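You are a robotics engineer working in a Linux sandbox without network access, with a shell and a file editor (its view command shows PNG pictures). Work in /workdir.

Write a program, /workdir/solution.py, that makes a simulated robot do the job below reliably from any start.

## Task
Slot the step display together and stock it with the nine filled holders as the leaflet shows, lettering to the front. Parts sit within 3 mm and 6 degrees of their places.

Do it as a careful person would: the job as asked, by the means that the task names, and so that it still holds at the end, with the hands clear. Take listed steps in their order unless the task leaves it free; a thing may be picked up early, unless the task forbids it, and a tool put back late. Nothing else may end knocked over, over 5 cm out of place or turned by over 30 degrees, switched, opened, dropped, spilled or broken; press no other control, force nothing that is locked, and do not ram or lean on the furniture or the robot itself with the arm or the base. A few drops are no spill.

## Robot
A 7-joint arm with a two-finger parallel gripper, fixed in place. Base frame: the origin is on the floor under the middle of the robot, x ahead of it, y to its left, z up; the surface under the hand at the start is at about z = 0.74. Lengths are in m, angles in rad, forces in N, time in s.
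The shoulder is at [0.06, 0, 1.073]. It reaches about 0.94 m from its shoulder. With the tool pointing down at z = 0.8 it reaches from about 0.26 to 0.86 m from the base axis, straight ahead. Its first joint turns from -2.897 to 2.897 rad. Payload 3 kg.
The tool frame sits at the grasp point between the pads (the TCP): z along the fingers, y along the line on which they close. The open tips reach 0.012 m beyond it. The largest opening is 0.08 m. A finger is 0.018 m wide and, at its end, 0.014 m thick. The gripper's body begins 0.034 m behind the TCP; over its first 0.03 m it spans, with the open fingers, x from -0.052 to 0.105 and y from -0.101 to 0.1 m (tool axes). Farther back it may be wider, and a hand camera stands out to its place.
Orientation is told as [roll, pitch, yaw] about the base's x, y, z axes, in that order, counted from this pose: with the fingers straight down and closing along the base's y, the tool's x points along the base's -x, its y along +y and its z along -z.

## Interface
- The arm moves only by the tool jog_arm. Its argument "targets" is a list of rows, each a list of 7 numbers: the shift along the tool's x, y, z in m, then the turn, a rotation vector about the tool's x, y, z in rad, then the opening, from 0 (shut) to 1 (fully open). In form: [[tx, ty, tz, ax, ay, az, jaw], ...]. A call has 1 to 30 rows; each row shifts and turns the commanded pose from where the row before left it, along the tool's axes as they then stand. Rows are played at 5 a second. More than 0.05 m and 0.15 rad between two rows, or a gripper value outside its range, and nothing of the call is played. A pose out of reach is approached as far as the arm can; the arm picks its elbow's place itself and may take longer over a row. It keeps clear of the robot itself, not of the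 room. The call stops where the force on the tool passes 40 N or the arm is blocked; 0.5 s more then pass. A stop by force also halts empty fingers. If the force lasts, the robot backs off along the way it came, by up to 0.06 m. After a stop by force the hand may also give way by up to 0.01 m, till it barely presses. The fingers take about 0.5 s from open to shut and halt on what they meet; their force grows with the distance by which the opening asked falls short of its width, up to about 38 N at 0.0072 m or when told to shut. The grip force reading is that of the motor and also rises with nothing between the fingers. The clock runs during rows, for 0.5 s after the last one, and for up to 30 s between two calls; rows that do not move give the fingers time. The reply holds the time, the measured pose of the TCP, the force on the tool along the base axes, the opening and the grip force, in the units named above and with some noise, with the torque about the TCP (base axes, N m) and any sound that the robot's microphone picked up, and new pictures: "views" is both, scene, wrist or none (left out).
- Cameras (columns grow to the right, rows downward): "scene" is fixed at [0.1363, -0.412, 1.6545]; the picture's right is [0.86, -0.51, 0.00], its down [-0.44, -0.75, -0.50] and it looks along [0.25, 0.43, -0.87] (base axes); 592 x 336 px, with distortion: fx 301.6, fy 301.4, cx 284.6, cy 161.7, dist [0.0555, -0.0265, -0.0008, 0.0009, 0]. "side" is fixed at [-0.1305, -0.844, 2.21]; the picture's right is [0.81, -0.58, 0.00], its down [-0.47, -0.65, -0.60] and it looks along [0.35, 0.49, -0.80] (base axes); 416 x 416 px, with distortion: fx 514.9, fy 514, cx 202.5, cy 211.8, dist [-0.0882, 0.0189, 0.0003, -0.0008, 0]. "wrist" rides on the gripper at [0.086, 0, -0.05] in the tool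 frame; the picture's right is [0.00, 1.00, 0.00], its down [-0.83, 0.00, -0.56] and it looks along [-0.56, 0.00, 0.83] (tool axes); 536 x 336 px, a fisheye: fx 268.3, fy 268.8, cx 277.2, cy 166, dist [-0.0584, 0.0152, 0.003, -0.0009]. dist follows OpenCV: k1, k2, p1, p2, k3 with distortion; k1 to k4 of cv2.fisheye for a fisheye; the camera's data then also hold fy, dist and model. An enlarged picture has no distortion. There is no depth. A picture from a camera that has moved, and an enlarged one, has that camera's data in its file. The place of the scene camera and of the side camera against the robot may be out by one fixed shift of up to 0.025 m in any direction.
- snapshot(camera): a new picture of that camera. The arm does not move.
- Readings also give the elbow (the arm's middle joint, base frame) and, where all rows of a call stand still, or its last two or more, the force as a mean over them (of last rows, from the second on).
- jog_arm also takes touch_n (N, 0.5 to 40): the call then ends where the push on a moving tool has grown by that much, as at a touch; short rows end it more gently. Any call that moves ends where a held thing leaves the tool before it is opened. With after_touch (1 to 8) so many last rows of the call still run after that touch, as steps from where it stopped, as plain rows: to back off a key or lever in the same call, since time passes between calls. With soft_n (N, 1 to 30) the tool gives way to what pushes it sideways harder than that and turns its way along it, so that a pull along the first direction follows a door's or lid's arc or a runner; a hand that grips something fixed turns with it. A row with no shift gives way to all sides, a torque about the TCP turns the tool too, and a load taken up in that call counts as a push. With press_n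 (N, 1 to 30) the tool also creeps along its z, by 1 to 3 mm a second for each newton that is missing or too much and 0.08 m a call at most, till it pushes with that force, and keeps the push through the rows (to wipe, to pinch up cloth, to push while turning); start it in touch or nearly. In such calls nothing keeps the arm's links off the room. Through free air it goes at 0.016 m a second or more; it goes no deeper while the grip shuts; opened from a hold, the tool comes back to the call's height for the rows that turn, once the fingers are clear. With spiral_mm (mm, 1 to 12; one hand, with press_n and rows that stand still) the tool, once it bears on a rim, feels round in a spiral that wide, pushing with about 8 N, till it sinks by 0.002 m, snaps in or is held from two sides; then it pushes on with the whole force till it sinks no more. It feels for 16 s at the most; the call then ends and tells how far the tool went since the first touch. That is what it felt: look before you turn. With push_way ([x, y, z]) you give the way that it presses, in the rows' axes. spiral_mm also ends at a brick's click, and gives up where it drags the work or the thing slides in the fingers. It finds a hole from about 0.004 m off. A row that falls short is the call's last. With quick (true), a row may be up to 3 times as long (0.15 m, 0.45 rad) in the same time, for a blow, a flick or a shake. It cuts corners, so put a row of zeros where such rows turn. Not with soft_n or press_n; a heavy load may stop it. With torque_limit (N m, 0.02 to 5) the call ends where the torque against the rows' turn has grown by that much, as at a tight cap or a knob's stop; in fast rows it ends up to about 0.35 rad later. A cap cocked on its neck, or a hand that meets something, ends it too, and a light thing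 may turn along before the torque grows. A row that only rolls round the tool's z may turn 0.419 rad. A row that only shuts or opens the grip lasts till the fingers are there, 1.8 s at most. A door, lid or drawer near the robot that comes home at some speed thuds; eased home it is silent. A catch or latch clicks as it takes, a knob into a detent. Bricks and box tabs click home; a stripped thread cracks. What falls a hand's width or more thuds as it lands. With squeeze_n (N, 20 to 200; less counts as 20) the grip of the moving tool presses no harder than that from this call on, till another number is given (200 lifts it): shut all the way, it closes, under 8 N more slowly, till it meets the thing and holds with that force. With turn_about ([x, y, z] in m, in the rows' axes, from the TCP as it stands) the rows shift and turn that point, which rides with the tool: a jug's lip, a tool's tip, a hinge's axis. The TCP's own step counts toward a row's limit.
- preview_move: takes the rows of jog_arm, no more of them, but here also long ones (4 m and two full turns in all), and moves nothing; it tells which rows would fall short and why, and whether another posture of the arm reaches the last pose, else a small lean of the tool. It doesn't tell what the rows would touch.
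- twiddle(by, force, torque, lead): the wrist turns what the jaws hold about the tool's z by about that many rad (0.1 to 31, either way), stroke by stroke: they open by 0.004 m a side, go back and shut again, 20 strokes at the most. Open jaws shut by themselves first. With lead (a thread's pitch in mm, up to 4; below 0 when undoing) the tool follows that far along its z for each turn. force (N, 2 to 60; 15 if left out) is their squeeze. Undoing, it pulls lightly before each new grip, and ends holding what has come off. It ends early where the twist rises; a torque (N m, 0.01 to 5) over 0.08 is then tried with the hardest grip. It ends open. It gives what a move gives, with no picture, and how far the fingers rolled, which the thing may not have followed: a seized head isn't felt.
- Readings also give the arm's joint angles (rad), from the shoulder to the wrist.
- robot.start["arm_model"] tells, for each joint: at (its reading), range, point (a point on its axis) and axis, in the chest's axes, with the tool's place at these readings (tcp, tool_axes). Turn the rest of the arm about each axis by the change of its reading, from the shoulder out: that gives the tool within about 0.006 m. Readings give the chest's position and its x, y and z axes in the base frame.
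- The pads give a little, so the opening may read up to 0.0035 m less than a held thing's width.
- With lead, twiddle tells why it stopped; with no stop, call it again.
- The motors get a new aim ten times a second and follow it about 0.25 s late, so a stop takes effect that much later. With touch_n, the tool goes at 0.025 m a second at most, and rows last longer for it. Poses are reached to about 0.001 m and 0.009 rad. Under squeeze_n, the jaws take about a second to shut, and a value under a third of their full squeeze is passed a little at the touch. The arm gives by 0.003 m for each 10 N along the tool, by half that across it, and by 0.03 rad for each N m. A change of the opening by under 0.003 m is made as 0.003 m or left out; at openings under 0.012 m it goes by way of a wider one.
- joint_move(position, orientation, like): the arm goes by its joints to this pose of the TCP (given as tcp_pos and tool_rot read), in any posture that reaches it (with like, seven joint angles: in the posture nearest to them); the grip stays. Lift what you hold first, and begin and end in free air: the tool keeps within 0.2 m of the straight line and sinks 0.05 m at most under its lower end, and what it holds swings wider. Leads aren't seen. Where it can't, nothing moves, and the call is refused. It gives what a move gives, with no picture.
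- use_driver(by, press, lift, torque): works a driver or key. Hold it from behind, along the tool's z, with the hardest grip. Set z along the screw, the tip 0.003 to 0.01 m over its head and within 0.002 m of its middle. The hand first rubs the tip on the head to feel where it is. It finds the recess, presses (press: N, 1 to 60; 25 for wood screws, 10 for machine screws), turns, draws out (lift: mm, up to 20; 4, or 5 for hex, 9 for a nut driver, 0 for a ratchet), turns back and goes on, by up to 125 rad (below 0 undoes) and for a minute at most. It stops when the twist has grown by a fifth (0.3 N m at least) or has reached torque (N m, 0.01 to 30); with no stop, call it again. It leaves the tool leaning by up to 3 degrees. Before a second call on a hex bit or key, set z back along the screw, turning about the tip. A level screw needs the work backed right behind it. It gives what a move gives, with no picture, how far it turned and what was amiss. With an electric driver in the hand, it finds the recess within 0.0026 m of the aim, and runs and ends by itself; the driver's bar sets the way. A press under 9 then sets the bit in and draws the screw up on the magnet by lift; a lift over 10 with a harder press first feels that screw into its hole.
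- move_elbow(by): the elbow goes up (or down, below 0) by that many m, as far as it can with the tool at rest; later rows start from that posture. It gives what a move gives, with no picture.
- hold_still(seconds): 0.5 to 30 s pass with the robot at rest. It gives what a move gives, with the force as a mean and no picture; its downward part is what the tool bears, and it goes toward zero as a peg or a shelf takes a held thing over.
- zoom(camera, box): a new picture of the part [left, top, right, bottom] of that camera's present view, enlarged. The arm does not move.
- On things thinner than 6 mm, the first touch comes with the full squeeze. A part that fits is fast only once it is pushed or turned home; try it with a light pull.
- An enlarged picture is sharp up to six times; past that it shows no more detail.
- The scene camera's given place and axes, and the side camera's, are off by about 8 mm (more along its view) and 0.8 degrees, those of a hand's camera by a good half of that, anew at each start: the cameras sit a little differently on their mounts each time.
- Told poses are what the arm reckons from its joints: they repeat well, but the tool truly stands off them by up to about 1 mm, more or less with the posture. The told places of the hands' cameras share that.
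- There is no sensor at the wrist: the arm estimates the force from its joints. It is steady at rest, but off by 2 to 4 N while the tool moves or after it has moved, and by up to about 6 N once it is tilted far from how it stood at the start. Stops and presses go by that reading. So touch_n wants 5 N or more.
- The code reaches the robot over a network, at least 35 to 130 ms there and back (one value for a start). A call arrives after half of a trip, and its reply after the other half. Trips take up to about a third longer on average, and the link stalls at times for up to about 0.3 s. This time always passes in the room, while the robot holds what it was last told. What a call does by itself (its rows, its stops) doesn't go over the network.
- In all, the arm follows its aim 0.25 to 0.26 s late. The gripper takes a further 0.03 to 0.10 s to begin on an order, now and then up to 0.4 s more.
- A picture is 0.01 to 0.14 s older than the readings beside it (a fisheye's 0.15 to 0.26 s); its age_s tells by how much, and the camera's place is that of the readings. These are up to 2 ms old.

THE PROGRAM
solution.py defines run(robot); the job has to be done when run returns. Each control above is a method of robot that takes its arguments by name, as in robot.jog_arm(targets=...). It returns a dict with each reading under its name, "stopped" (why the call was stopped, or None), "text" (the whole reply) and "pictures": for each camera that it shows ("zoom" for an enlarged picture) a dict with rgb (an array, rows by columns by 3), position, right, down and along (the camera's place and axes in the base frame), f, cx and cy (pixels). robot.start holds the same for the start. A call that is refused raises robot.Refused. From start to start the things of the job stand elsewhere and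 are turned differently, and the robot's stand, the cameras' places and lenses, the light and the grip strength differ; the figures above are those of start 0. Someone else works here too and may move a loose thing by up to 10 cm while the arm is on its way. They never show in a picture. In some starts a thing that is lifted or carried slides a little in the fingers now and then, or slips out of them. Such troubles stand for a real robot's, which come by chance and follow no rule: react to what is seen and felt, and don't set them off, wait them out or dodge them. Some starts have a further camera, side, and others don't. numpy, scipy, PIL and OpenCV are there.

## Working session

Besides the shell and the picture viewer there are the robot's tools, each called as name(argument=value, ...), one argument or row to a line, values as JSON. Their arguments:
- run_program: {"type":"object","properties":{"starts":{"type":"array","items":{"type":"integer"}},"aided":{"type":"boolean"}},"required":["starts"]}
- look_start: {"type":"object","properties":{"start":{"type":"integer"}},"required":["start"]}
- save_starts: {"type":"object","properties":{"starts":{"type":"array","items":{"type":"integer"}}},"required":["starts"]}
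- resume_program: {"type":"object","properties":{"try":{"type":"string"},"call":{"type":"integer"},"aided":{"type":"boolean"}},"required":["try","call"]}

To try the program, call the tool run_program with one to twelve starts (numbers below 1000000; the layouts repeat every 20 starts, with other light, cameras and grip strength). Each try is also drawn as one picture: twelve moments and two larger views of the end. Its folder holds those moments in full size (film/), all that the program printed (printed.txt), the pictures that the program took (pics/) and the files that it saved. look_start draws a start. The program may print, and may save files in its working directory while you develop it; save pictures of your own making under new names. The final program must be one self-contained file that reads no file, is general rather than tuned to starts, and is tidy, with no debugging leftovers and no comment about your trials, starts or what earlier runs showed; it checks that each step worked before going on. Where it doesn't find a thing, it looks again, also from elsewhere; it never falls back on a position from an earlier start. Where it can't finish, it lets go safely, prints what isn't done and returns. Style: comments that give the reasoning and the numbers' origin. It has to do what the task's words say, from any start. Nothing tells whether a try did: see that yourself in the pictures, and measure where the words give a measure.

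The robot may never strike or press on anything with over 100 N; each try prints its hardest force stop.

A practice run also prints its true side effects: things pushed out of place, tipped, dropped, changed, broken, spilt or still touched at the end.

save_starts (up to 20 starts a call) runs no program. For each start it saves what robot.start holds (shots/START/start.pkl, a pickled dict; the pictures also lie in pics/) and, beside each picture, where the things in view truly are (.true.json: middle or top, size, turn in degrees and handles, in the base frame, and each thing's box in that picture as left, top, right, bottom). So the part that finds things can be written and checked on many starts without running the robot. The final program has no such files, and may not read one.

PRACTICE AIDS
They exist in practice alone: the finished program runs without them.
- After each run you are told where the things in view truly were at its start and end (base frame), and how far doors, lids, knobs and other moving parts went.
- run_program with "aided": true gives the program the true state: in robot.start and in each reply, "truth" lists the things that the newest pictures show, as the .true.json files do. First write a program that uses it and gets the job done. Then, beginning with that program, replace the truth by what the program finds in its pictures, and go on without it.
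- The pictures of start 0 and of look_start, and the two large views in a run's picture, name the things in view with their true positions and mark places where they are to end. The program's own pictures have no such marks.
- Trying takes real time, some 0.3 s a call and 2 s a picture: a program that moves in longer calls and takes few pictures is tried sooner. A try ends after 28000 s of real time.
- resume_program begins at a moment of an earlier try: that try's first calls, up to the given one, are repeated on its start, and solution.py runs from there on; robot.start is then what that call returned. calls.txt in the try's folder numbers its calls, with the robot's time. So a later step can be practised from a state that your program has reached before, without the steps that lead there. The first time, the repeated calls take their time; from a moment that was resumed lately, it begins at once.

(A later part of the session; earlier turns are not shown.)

run_program(
  starts=[2001,3102,4204,5309,6412,7514,8615,9718,10819,11920],
)

```text
start 2001: the program ran to its end; ended at 902 s after 526 calls; force stops 0; side effects: none; picture: runs/017_start2001/film.png
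truly, at the start (base frame, m): stepped side panel middle [0.234, 0.794, 0.797], turned -135.0 degrees; stepped side panel middle [0.266, 0.826, 0.797], turned -135.0 degrees; name board middle [0.253, 0.443, 0.759], turned -45.0 degrees; pocket shelf middle [0.069, 0.638, 0.758], turned -45.0 degrees; filled gift holder middle [0.534, 0.353, 0.804], turned -47.0 degrees; filled gift holder middle [0.405, 0.354, 0.804], turned 123.0 degrees; filled gift holder middle [0.663, 0.366, 0.804], turned -33.0 degrees; notched rail middle [0.279, 0.468, 0.759], turned -45.0 degrees; pocket shelf middle [0.126, 0.694, 0.758], turned -45.0 degrees; filled gift holder middle [0.497, 0.235, 0.804], turned -108.0 degrees; filled gift holder middle [0.54, 0.476, 0.804], turned -165.0 degrees; filled gift holder middle [0.474, 0.297, 0.804], turned 35.0 degrees; notched rail middle [0.304, 0.494, 0.759], turned -45.0 degrees; pocket shelf middle [0.182, 0.751, 0.758], turned -45.0 degrees; filled gift holder middle [0.592, 0.295, 0.804], turned -55.0 degrees; filled gift holder middle [0.605, 0.424, 0.804], turned -48.0 degrees
truly, at the end (base frame, m): stepped side panel middle [0.33, 0.651, 0.801], turned -45.0 degrees; stepped side panel middle [0.461, 0.52, 0.801], turned -45.0 degrees; name board middle [0.343, 0.532, 0.775], turned -45.0 degrees; pocket shelf middle [0.356, 0.546, 0.792], turned -45.0 degrees; filled gift holder middle [0.356, 0.546, 0.85], turned -45.0 degrees; filled gift holder middle [0.315, 0.587, 0.85], turned -45.0 degrees; filled gift holder middle [0.397, 0.505, 0.85], turned -45.0 degrees; notched rail middle [0.422, 0.612, 0.831], turned -45.0 degrees; pocket shelf middle [0.395, 0.586, 0.82], turned -45.0 degrees; filled gift holder middle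 [0.437, 0.546, 0.878], turned -45.0 degrees; filled gift holder middle [0.355, 0.627, 0.878], turned -45.0 degrees; filled gift holder middle [0.396, 0.586, 0.878], turned -45.0 degrees; notched rail middle [0.382, 0.572, 0.803], turned -45.0 degrees; pocket shelf middle [0.435, 0.625, 0.848], turned -45.0 degrees; filled gift holder middle [0.475, 0.585, 0.906], turned -45.0 degrees; filled gift holder middle [0.435, 0.626, 0.906], turned -45.0 degrees
Setback: the holder isn't between the fingers
Done.

start 3102: the program ran to its end; ended at 834 s after 518 calls; force stops 0; side effects: none; picture: runs/017_start3102/film.png
truly, at the start (base frame, m): stepped side panel middle [0.234, 0.653, 0.797], turned -135.0 degrees; stepped side panel middle [0.266, 0.684, 0.797], turned -135.0 degrees; name board middle [0.253, 0.301, 0.759], turned -45.0 degrees; pocket shelf middle [0.069, 0.496, 0.758], turned -45.0 degrees; filled gift holder middle [0.534, 0.212, 0.804], turned -47.0 degrees; filled gift holder middle [0.405, 0.199, 0.804], turned -40.0 degrees; filled gift holder middle [0.663, 0.224, 0.804], turned -33.0 degrees; notched rail middle [0.279, 0.327, 0.759], turned -45.0 degrees; pocket shelf middle [0.126, 0.553, 0.758], turned -45.0 degrees; filled gift holder middle [0.521, 0.083, 0.804], turned -51.0 degrees; filled gift holder middle [0.547, 0.34, 0.804], turned -44.0 degrees; filled gift holder middle [0.463, 0.141, 0.804], turned -37.0 degrees; notched rail middle [0.304, 0.352, 0.759], turned -45.0 degrees; pocket shelf middle [0.182, 0.61, 0.758], turned -45.0 degrees; filled gift holder middle [0.582, 0.156, 0.804], turned -112.0 degrees; filled gift holder middle [0.605, 0.307, 0.804], turned 135.0 degrees
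truly, at the end (base frame, m): stepped side panel middle [0.33, 0.51, 0.801], turned -45.0 degrees; stepped side panel middle [0.462, 0.378, 0.801], turned -45.0 degrees; name board middle [0.343, 0.391, 0.775], turned -45.0 degrees; pocket shelf middle [0.357, 0.404, 0.792], turned -45.0 degrees; filled gift holder middle [0.356, 0.404, 0.85], turned -45.0 degrees; filled gift holder middle [0.315, 0.445, 0.85], turned -45.0 degrees; filled gift holder middle [0.397, 0.363, 0.85], turned -45.0 degrees; notched rail middle [0.422, 0.47, 0.831], turned -45.0 degrees; pocket shelf middle [0.396, 0.444, 0.82], turned -45.0 degrees; filled gift holder middle [0.436, 0.403, 0.878], turned -45.0 degrees; filled gift holder middle [0.354, 0.485, 0.878], turned -45.0 degrees; filled gift holder middle [0.395, 0.443, 0.878], turned -45.0 degrees; notched rail middle [0.383, 0.431, 0.803], turned -45.0 degrees; pocket shelf middle [0.436, 0.484, 0.848], turned -45.0 degrees; filled gift holder middle [0.477, 0.443, 0.906], turned -45.0 degrees; filled gift holder middle [0.436, 0.484, 0.906], turned -45.0 degrees
Done.

start 4204: the program ran to its end; ended at 947 s after 547 calls; force stops 0; side effects: none; picture: runs/017_start4204/film.png
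truly, at the start (base frame, m): stepped side panel middle [0.269, 0.759, 0.797], turned -135.0 degrees; stepped side panel middle [0.301, 0.791, 0.797], turned -135.0 degrees; name board middle [0.289, 0.407, 0.759], turned -45.0 degrees; pocket shelf middle [0.105, 0.602, 0.758], turned -45.0 degrees; filled gift holder middle [0.569, 0.318, 0.804], turned -47.0 degrees; filled gift holder middle [0.441, 0.305, 0.804], turned -40.0 degrees; filled gift holder middle [0.698, 0.33, 0.804], turned -33.0 degrees; notched rail middle [0.314, 0.433, 0.759], turned -45.0 degrees; pocket shelf middle [0.161, 0.659, 0.758], turned -45.0 degrees; filled gift holder middle [0.561, 0.207, 0.804], turned 34.0 degrees; filled gift holder middle [0.582, 0.446, 0.804], turned -44.0 degrees; filled gift holder middle [0.499, 0.247, 0.804], turned -37.0 degrees; notched rail middle [0.339, 0.458, 0.759], turned -45.0 degrees; pocket shelf middle [0.218, 0.716, 0.758], turned -45.0 degrees; filled gift holder middle [0.627, 0.26, 0.804], turned -55.0 degrees; filled gift holder middle [0.64, 0.388, 0.804], turned -48.0 degrees
truly, at the end (base frame, m): stepped side panel middle [0.366, 0.616, 0.801], turned -45.0 degrees; stepped side panel middle [0.497, 0.485, 0.801], turned -45.0 degrees; name board middle [0.378, 0.497, 0.775], turned -45.0 degrees; pocket shelf middle [0.392, 0.511, 0.792], turned -45.0 degrees; filled gift holder middle [0.392, 0.511, 0.85], turned -45.0 degrees; filled gift holder middle [0.352, 0.551, 0.85], turned -45.0 degrees; filled gift holder middle [0.434, 0.47, 0.85], turned -45.0 degrees; notched rail middle [0.458, 0.576, 0.831], turned -45.0 degrees; pocket shelf middle [0.432, 0.551, 0.82], turned -45.0 degrees; filled gift holder middle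 [0.473, 0.51, 0.878], turned -45.0 degrees; filled gift holder middle [0.391, 0.592, 0.878], turned -45.0 degrees; filled gift holder middle [0.432, 0.55, 0.878], turned -45.0 degrees; notched rail middle [0.418, 0.537, 0.803], turned -45.0 degrees; pocket shelf middle [0.471, 0.59, 0.848], turned -45.0 degrees; filled gift holder middle [0.512, 0.549, 0.906], turned -45.0 degrees; filled gift holder middle [0.471, 0.59, 0.906], turned -45.0 degrees
Setback: stopped in row 12: the held thing left the tool
Done.

start 5309: the program ran to its end; ended at 392 s after 239 calls; force stops 1, the hardest at 40 N; side effects: none; picture: runs/017_start5309/film.png
truly, at the start (base frame, m): stepped side panel middle [0.234, 0.794, 0.797], turned -135.0 degrees; stepped side panel middle [0.266, 0.826, 0.797], turned -135.0 degrees; name board middle [0.253, 0.443, 0.759], turned -45.0 degrees; pocket shelf middle [0.069, 0.638, 0.758], turned -45.0 degrees; filled gift holder middle [0.534, 0.353, 0.804], turned -47.0 degrees; filled gift holder middle [0.42, 0.351, 0.804], turned -88.0 degrees; filled gift holder middle [0.661, 0.352, 0.804], turned -67.0 degrees; notched rail middle [0.279, 0.468, 0.759], turned -45.0 degrees; pocket shelf middle [0.126, 0.694, 0.758], turned -45.0 degrees; filled gift holder middle [0.521, 0.224, 0.804], turned -51.0 degrees; filled gift holder middle [0.536, 0.492, 0.804], turned -138.0 degrees; filled gift holder middle [0.463, 0.282, 0.804], turned -37.0 degrees; notched rail middle [0.304, 0.494, 0.759], turned -45.0 degrees; pocket shelf middle [0.182, 0.751, 0.758], turned -45.0 degrees; filled gift holder middle [0.592, 0.295, 0.804], turned -55.0 degrees; filled gift holder middle [0.605, 0.424, 0.804], turned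 -48.0 degrees
truly, at the end (base frame, m): stepped side panel middle [0.33, 0.652, 0.801], turned -45.0 degrees; stepped side panel middle [0.461, 0.52, 0.801], turned -45.0 degrees; name board middle [0.343, 0.533, 0.775], turned -45.0 degrees; pocket shelf middle [0.069, 0.638, 0.758], turned -45.0 degrees; filled gift holder middle [0.534, 0.353, 0.804], turned -47.0 degrees; filled gift holder middle [0.42, 0.351, 0.804], turned -88.0 degrees; filled gift holder middle [0.661, 0.352, 0.804], turned -67.0 degrees; notched rail middle [0.422, 0.612, 0.831], turned -45.0 degrees; pocket shelf middle [0.247, 0.663, 0.783], turned -53.0 degrees; filled gift holder middle [0.521, 0.224, 0.804], turned -51.0 degrees; filled gift holder middle [0.536, 0.492, 0.804], turned -138.0 degrees; filled gift holder middle [0.463, 0.282, 0.804], turned -37.0 degrees; notched rail middle [0.382, 0.572, 0.803], turned -45.0 degrees; pocket shelf middle [0.396, 0.396, 0.777], turned -20.0 degrees; filled gift holder middle [0.592, 0.295, 0.804], turned -55.0 degrees; filled gift holder middle [0.605, 0.424, 0.804], turned -48.0 degrees
Setback: stopped in row 1: the force on the tool passed its limit at 40 N (the readings are from after the stop)
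Setback: stopped in row 5: the held thing left the tool
Setback: stopped in row 9: the held thing left the tool
Not done: back shelf

start 6412: the program ran to its end; ended at 914 s after 509 calls; force stops 0; side effects: none; picture: runs/017_start6412/film.png
truly, at the start (base frame, m): stepped side panel middle [0.305, 0.653, 0.797], turned -135.0 degrees; stepped side panel middle [0.337, 0.684, 0.797], turned -135.0 degrees; name board middle [0.324, 0.301, 0.759], turned -45.0 degrees; pocket shelf middle [0.14, 0.496, 0.758], turned -45.0 degrees; filled gift holder middle [0.605, 0.212, 0.804], turned -47.0 degrees; filled gift holder middle [0.468, 0.211, 0.804], turned 121.0 degrees; filled gift holder middle [0.733, 0.224, 0.804], turned -33.0 degrees; notched rail middle [0.349, 0.327, 0.759], turned -45.0 degrees; pocket shelf middle [0.197, 0.553, 0.758], turned -45.0 degrees; filled gift holder middle [0.592, 0.083, 0.804], turned -51.0 degrees; filled gift holder middle [0.617, 0.34, 0.804], turned -44.0 degrees; filled gift holder middle [0.534, 0.141, 0.804], turned -37.0 degrees; notched rail middle [0.375, 0.352, 0.759], turned -45.0 degrees; pocket shelf middle [0.253, 0.61, 0.758], turned -45.0 degrees; filled gift holder middle [0.663, 0.154, 0.804], turned -55.0 degrees; filled gift holder middle [0.675, 0.282, 0.804], turned -48.0 degrees
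truly, at the end (base frame, m): stepped side panel middle [0.4, 0.51, 0.801], turned -45.0 degrees; stepped side panel middle [0.532, 0.379, 0.801], turned -45.0 degrees; name board middle [0.413, 0.391, 0.775], turned -45.0 degrees; pocket shelf middle [0.427, 0.405, 0.792], turned -45.0 degrees; filled gift holder middle [0.427, 0.405, 0.85], turned -45.0 degrees; filled gift holder middle [0.386, 0.446, 0.85], turned -45.0 degrees; filled gift holder middle [0.467, 0.364, 0.85], turned -45.0 degrees; notched rail middle [0.493, 0.47, 0.831], turned -45.0 degrees; pocket shelf middle [0.466, 0.444, 0.82], turned -45.0 degrees; filled gift holder middle [0.508, 0.403, 0.878], turned -45.0 degrees; filled gift holder middle [0.425, 0.485, 0.878], turned -45.0 degrees; filled gift holder middle [0.466, 0.444, 0.878], turned -45.0 degrees; notched rail middle [0.453, 0.431, 0.803], turned -45.0 degrees; pocket shelf middle [0.506, 0.484, 0.848], turned -45.0 degrees; filled gift holder middle [0.548, 0.443, 0.906], turned -45.0 degrees; filled gift holder middle [0.506, 0.484, 0.906], turned -45.0 degrees
Done.

start 7514: the program ran to its end; ended at 659 s after 413 calls; force stops 0; side effects: none; picture: runs/017_start7514/film.png
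truly, at the start (base frame, m): stepped side panel middle [0.199, 0.688, 0.797], turned -135.0 degrees; stepped side panel middle [0.231, 0.72, 0.797], turned -135.0 degrees; name board middle [0.218, 0.337, 0.759], turned -45.0 degrees; pocket shelf middle [0.034, 0.532, 0.758], turned -45.0 degrees; filled gift holder middle [0.499, 0.247, 0.804], turned -47.0 degrees; filled gift holder middle [0.382, 0.244, 0.804], turned -143.0 degrees; filled gift holder middle [0.61, 0.268, 0.804], turned 21.0 degrees; notched rail middle [0.243, 0.362, 0.759], turned -45.0 degrees; pocket shelf middle [0.091, 0.588, 0.758], turned -45.0 degrees; filled gift holder middle [0.486, 0.118, 0.804], turned -51.0 degrees; filled gift holder middle [0.511, 0.376, 0.804], turned -44.0 degrees; filled gift holder middle [0.428, 0.176, 0.804], turned -37.0 degrees; notched rail middle [0.269, 0.387, 0.759], turned -45.0 degrees; pocket shelf middle [0.147, 0.645, 0.758], turned -45.0 degrees; filled gift holder middle [0.557, 0.189, 0.804], turned -55.0 degrees; filled gift holder middle [0.569, 0.318, 0.804], turned -48.0 degrees
truly, at the end (base frame, m): stepped side panel middle [0.294, 0.546, 0.801], turned -45.0 degrees; stepped side panel middle [0.426, 0.414, 0.801], turned -45.0 degrees; name board middle [0.307, 0.427, 0.775], turned -45.0 degrees; pocket shelf middle [0.048, 0.518, 0.758], turned -46.0 degrees; filled gift holder middle [0.499, 0.247, 0.804], turned -47.0 degrees; filled gift holder middle [0.382, 0.245, 0.804], turned -143.0 degrees; filled gift holder middle [0.61, 0.268, 0.804], turned 21.0 degrees; notched rail middle [0.386, 0.506, 0.831], turned -45.0 degrees; pocket shelf middle [0.36, 0.48, 0.82], turned -45.0 degrees; filled gift holder middle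 [0.486, 0.118, 0.804], turned -51.0 degrees; filled gift holder middle [0.511, 0.376, 0.804], turned -44.0 degrees; filled gift holder middle [0.428, 0.176, 0.804], turned -37.0 degrees; notched rail middle [0.347, 0.466, 0.803], turned -45.0 degrees; pocket shelf middle [0.4, 0.519, 0.848], turned -45.0 degrees; filled gift holder middle [0.557, 0.189, 0.804], turned -55.0 degrees; filled gift holder middle [0.569, 0.318, 0.804], turned -48.0 degrees
Setback: stopped in row 4: the held thing left the tool
Setback: stopped in row 6: the held thing left the tool
Setback: stopped in row 4: the held thing left the tool
Not done: front shelf

start 8615: the program ran to its end; ended at 911 s after 525 calls; force stops 0; side effects: none; picture: runs/017_start8615/film.png
truly, at the start (base frame, m): stepped side panel middle [0.305, 0.723, 0.797], turned -135.0 degrees; stepped side panel middle [0.337, 0.755, 0.797], turned -135.0 degrees; name board middle [0.324, 0.372, 0.759], turned -45.0 degrees; pocket shelf middle [0.14, 0.567, 0.758], turned -45.0 degrees; filled gift holder middle [0.605, 0.282, 0.804], turned -47.0 degrees; filled gift holder middle [0.47, 0.252, 0.804], turned -135.0 degrees; filled gift holder middle [0.733, 0.295, 0.804], turned -33.0 degrees; notched rail middle [0.349, 0.397, 0.759], turned -45.0 degrees; pocket shelf middle [0.197, 0.624, 0.758], turned -45.0 degrees; filled gift holder middle [0.592, 0.154, 0.804], turned -51.0 degrees; filled gift holder middle [0.62, 0.422, 0.804], turned 102.0 degrees; filled gift holder middle [0.534, 0.212, 0.804], turned -37.0 degrees; notched rail middle [0.375, 0.423, 0.759], turned -45.0 degrees; pocket shelf middle [0.253, 0.68, 0.758], turned -45.0 degrees; filled gift holder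 middle [0.663, 0.224, 0.804], turned -55.0 degrees; filled gift holder middle [0.668, 0.34, 0.804], turned -79.0 degrees
truly, at the end (base frame, m): stepped side panel middle [0.4, 0.58, 0.801], turned -45.0 degrees; stepped side panel middle [0.532, 0.449, 0.801], turned -45.0 degrees; name board middle [0.413, 0.462, 0.775], turned -45.0 degrees; pocket shelf middle [0.426, 0.475, 0.792], turned -45.0 degrees; filled gift holder middle [0.426, 0.475, 0.85], turned -44.0 degrees; filled gift holder middle [0.385, 0.517, 0.85], turned -44.0 degrees; filled gift holder middle [0.467, 0.435, 0.85], turned -44.0 degrees; notched rail middle [0.492, 0.541, 0.831], turned -45.0 degrees; pocket shelf middle [0.466, 0.515, 0.82], turned -45.0 degrees; filled gift holder middle [0.466, 0.515, 0.878], turned -44.0 degrees; filled gift holder middle [0.507, 0.473, 0.878], turned -45.0 degrees; filled gift holder middle [0.425, 0.556, 0.878], turned -44.0 degrees; notched rail middle [0.453, 0.501, 0.803], turned -45.0 degrees; pocket shelf middle [0.506, 0.554, 0.848], turned -45.0 degrees; filled gift holder middle [0.546, 0.513, 0.906], turned -44.0 degrees; filled gift holder middle [0.505, 0.555, 0.906], turned -44.0 degrees
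Done.

start 9718: the program ran to its end; ended at 277 s after 129 calls; force stops 0; side effects: none; picture: runs/017_start9718/film.png
truly, at the start (base frame, m): stepped side panel middle [0.269, 0.688, 0.797], turned -135.0 degrees; stepped side panel middle [0.301, 0.72, 0.797], turned -135.0 degrees; name board middle [0.289, 0.337, 0.759], turned -45.0 degrees; pocket shelf middle [0.105, 0.532, 0.758], turned -45.0 degrees; filled gift holder middle [0.571, 0.23, 0.804], turned 149.0 degrees; filled gift holder middle [0.441, 0.234, 0.804], turned -40.0 degrees; filled gift holder middle [0.698, 0.26, 0.804], turned -33.0 degrees; notched rail middle [0.314, 0.362, 0.759], turned -45.0 degrees; pocket shelf middle [0.161, 0.588, 0.758], turned -45.0 degrees; filled gift holder middle [0.557, 0.118, 0.804], turned -51.0 degrees; filled gift holder middle [0.582, 0.376, 0.804], turned -44.0 degrees; filled gift holder middle [0.499, 0.176, 0.804], turned -37.0 degrees; notched rail middle [0.339, 0.387, 0.759], turned -45.0 degrees; pocket shelf middle [0.218, 0.645, 0.758], turned -45.0 degrees; filled gift holder middle [0.627, 0.189, 0.804], turned -55.0 degrees; filled gift holder middle [0.64, 0.318, 0.804], turned -48.0 degrees
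truly, at the end (base frame, m): stepped side panel middle [0.278, 0.616, 0.761], turned -40.0 degrees; stepped side panel middle [0.513, 0.39, 0.801], turned -45.0 degrees; name board middle [0.303, 0.317, 0.759], turned -45.0 degrees; pocket shelf middle [0.116, 0.511, 0.758], turned -52.0 degrees; filled gift holder middle [0.585, 0.209, 0.804], turned 148.0 degrees; filled gift holder middle [0.455, 0.214, 0.804], turned -40.0 degrees; filled gift holder middle [0.712, 0.239, 0.804], turned -33.0 degrees; notched rail middle [0.328, 0.342, 0.759], turned -45.0 degrees; pocket shelf middle [0.166, 0.553, 0.758], turned -58.0 degrees; filled gift holder middle [0.57, 0.098, 0.804], turned -51.0 degrees; filled gift holder middle [0.597, 0.355, 0.804], turned -44.0 degrees; filled gift holder middle [0.512, 0.156, 0.804], turned -37.0 degrees; notched rail middle [0.354, 0.367, 0.759], turned -45.0 degrees; pocket shelf middle [0.16, 0.721, 0.752], turned -74.0 degrees; filled gift holder middle [0.641, 0.168, 0.804], turned -55.0 degrees; filled gift holder middle [0.654, 0.297, 0.804], turned -48.0 degrees
Setback: the side panel isn't held as it should be
Setback: no part for the left side panel is in sight and in reach
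Setback: no part for the left side panel is in sight and in reach
Not done: left side panel

start 10819: the program ran to its end; ended at 840 s after 523 calls; force stops 0; side effects: none; picture: runs/017_start10819/film.png
truly, at the start (base frame, m): stepped side panel middle [0.199, 0.688, 0.797], turned -135.0 degrees; stepped side panel middle [0.231, 0.72, 0.797], turned -135.0 degrees; name board middle [0.218, 0.337, 0.759], turned -45.0 degrees; pocket shelf middle [0.034, 0.532, 0.758], turned -45.0 degrees; filled gift holder middle [0.501, 0.258, 0.804], turned 7.0 degrees; filled gift holder middle [0.37, 0.234, 0.804], turned -40.0 degrees; filled gift holder middle [0.627, 0.26, 0.804], turned -33.0 degrees; notched rail middle [0.243, 0.362, 0.759], turned -45.0 degrees; pocket shelf middle [0.091, 0.588, 0.758], turned -45.0 degrees; filled gift holder middle [0.497, 0.128, 0.804], turned 47.0 degrees; filled gift holder middle [0.511, 0.376, 0.804], turned -44.0 degrees; filled gift holder middle [0.428, 0.176, 0.804], turned -37.0 degrees; notched rail middle [0.269, 0.387, 0.759], turned -45.0 degrees; pocket shelf middle [0.147, 0.645, 0.758], turned -45.0 degrees; filled gift holder middle [0.557, 0.189, 0.804], turned -55.0 degrees; filled gift holder middle [0.582, 0.317, 0.804], turned 59.0 degrees
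truly, at the end (base frame, m): stepped side panel middle [0.295, 0.545, 0.801], turned -45.0 degrees; stepped side panel middle [0.427, 0.414, 0.801], turned -45.0 degrees; name board middle [0.308, 0.427, 0.775], turned -45.0 degrees; pocket shelf middle [0.321, 0.44, 0.792], turned -45.0 degrees; filled gift holder middle [0.322, 0.44, 0.85], turned -45.0 degrees; filled gift holder middle [0.281, 0.482, 0.85], turned -45.0 degrees; filled gift holder middle [0.363, 0.4, 0.85], turned -45.0 degrees; notched rail middle [0.387, 0.506, 0.831], turned -45.0 degrees; pocket shelf middle [0.361, 0.479, 0.82], turned -45.0 degrees; filled gift holder middle [0.402, 0.439, 0.878], turned -45.0 degrees; filled gift holder middle [0.32, 0.521, 0.878], turned -45.0 degrees; filled gift holder middle [0.362, 0.48, 0.878], turned -45.0 degrees; notched rail middle [0.348, 0.466, 0.803], turned -45.0 degrees; pocket shelf middle [0.4, 0.519, 0.848], turned -45.0 degrees; filled gift holder middle [0.4, 0.52, 0.906], turned -45.0 degrees; filled gift holder middle [0.441, 0.478, 0.906], turned -45.0 degrees
Done.

start 11920: the program ran to its end; ended at 960 s after 561 calls; force stops 0; side effects: none; picture: runs/017_start11920/film.png
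truly, at the start (base frame, m): stepped side panel middle [0.577, 0.296, 0.797], turned -180.0 degrees; stepped side panel middle [0.622, 0.296, 0.797], turned -180.0 degrees; name board middle [0.342, 0.034, 0.759], turned -90.0 degrees; pocket shelf middle [0.35, 0.302, 0.758], turned -90.0 degrees; filled gift holder middle [0.477, -0.228, 0.804], turned -92.0 degrees; filled gift holder middle [0.377, -0.146, 0.804], turned -85.0 degrees; filled gift holder middle [0.577, -0.31, 0.804], turned -78.0 degrees; notched rail middle [0.378, 0.034, 0.759], turned -90.0 degrees; pocket shelf middle [0.43, 0.302, 0.758], turned -90.0 degrees; filled gift holder middle [0.377, -0.31, 0.804], turned -96.0 degrees; filled gift holder middle [0.574, -0.163, 0.804], turned 3.0 degrees; filled gift holder middle [0.37, -0.235, 0.804], turned 178.0 degrees; notched rail middle [0.414, 0.034, 0.759], turned -90.0 degrees; pocket shelf middle [0.51, 0.302, 0.758], turned -90.0 degrees; filled gift holder middle [0.477, -0.31, 0.804], turned -100.0 degrees; filled gift holder middle [0.577, -0.228, 0.804], turned -93.0 degrees
truly, at the end (base frame, m): stepped side panel middle [0.544, 0.128, 0.801], turned -90.0 degrees; stepped side panel middle [0.544, -0.058, 0.801], turned -90.0 degrees; name board middle [0.469, 0.035, 0.775], turned -90.0 degrees; pocket shelf middle [0.488, 0.035, 0.792], turned -90.0 degrees; filled gift holder middle [0.488, 0.035, 0.85], turned -90.0 degrees; filled gift holder middle [0.488, 0.093, 0.85], turned -90.0 degrees; filled gift holder middle [0.488, -0.022, 0.85], turned -90.0 degrees; notched rail middle [0.581, 0.035, 0.831], turned -90.0 degrees; pocket shelf middle [0.544, 0.035, 0.82], turned -90.0 degrees; filled gift holder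 middle [0.544, -0.023, 0.878], turned -90.0 degrees; filled gift holder middle [0.543, 0.093, 0.878], turned -90.0 degrees; filled gift holder middle [0.544, 0.035, 0.878], turned -90.0 degrees; notched rail middle [0.525, 0.035, 0.803], turned -90.0 degrees; pocket shelf middle [0.6, 0.035, 0.848], turned -90.0 degrees; filled gift holder middle [0.6, -0.023, 0.906], turned -90.0 degrees; filled gift holder middle [0.6, 0.035, 0.906], turned -90.0 degrees
Setback: the holder isn't between the fingers
Done.
```

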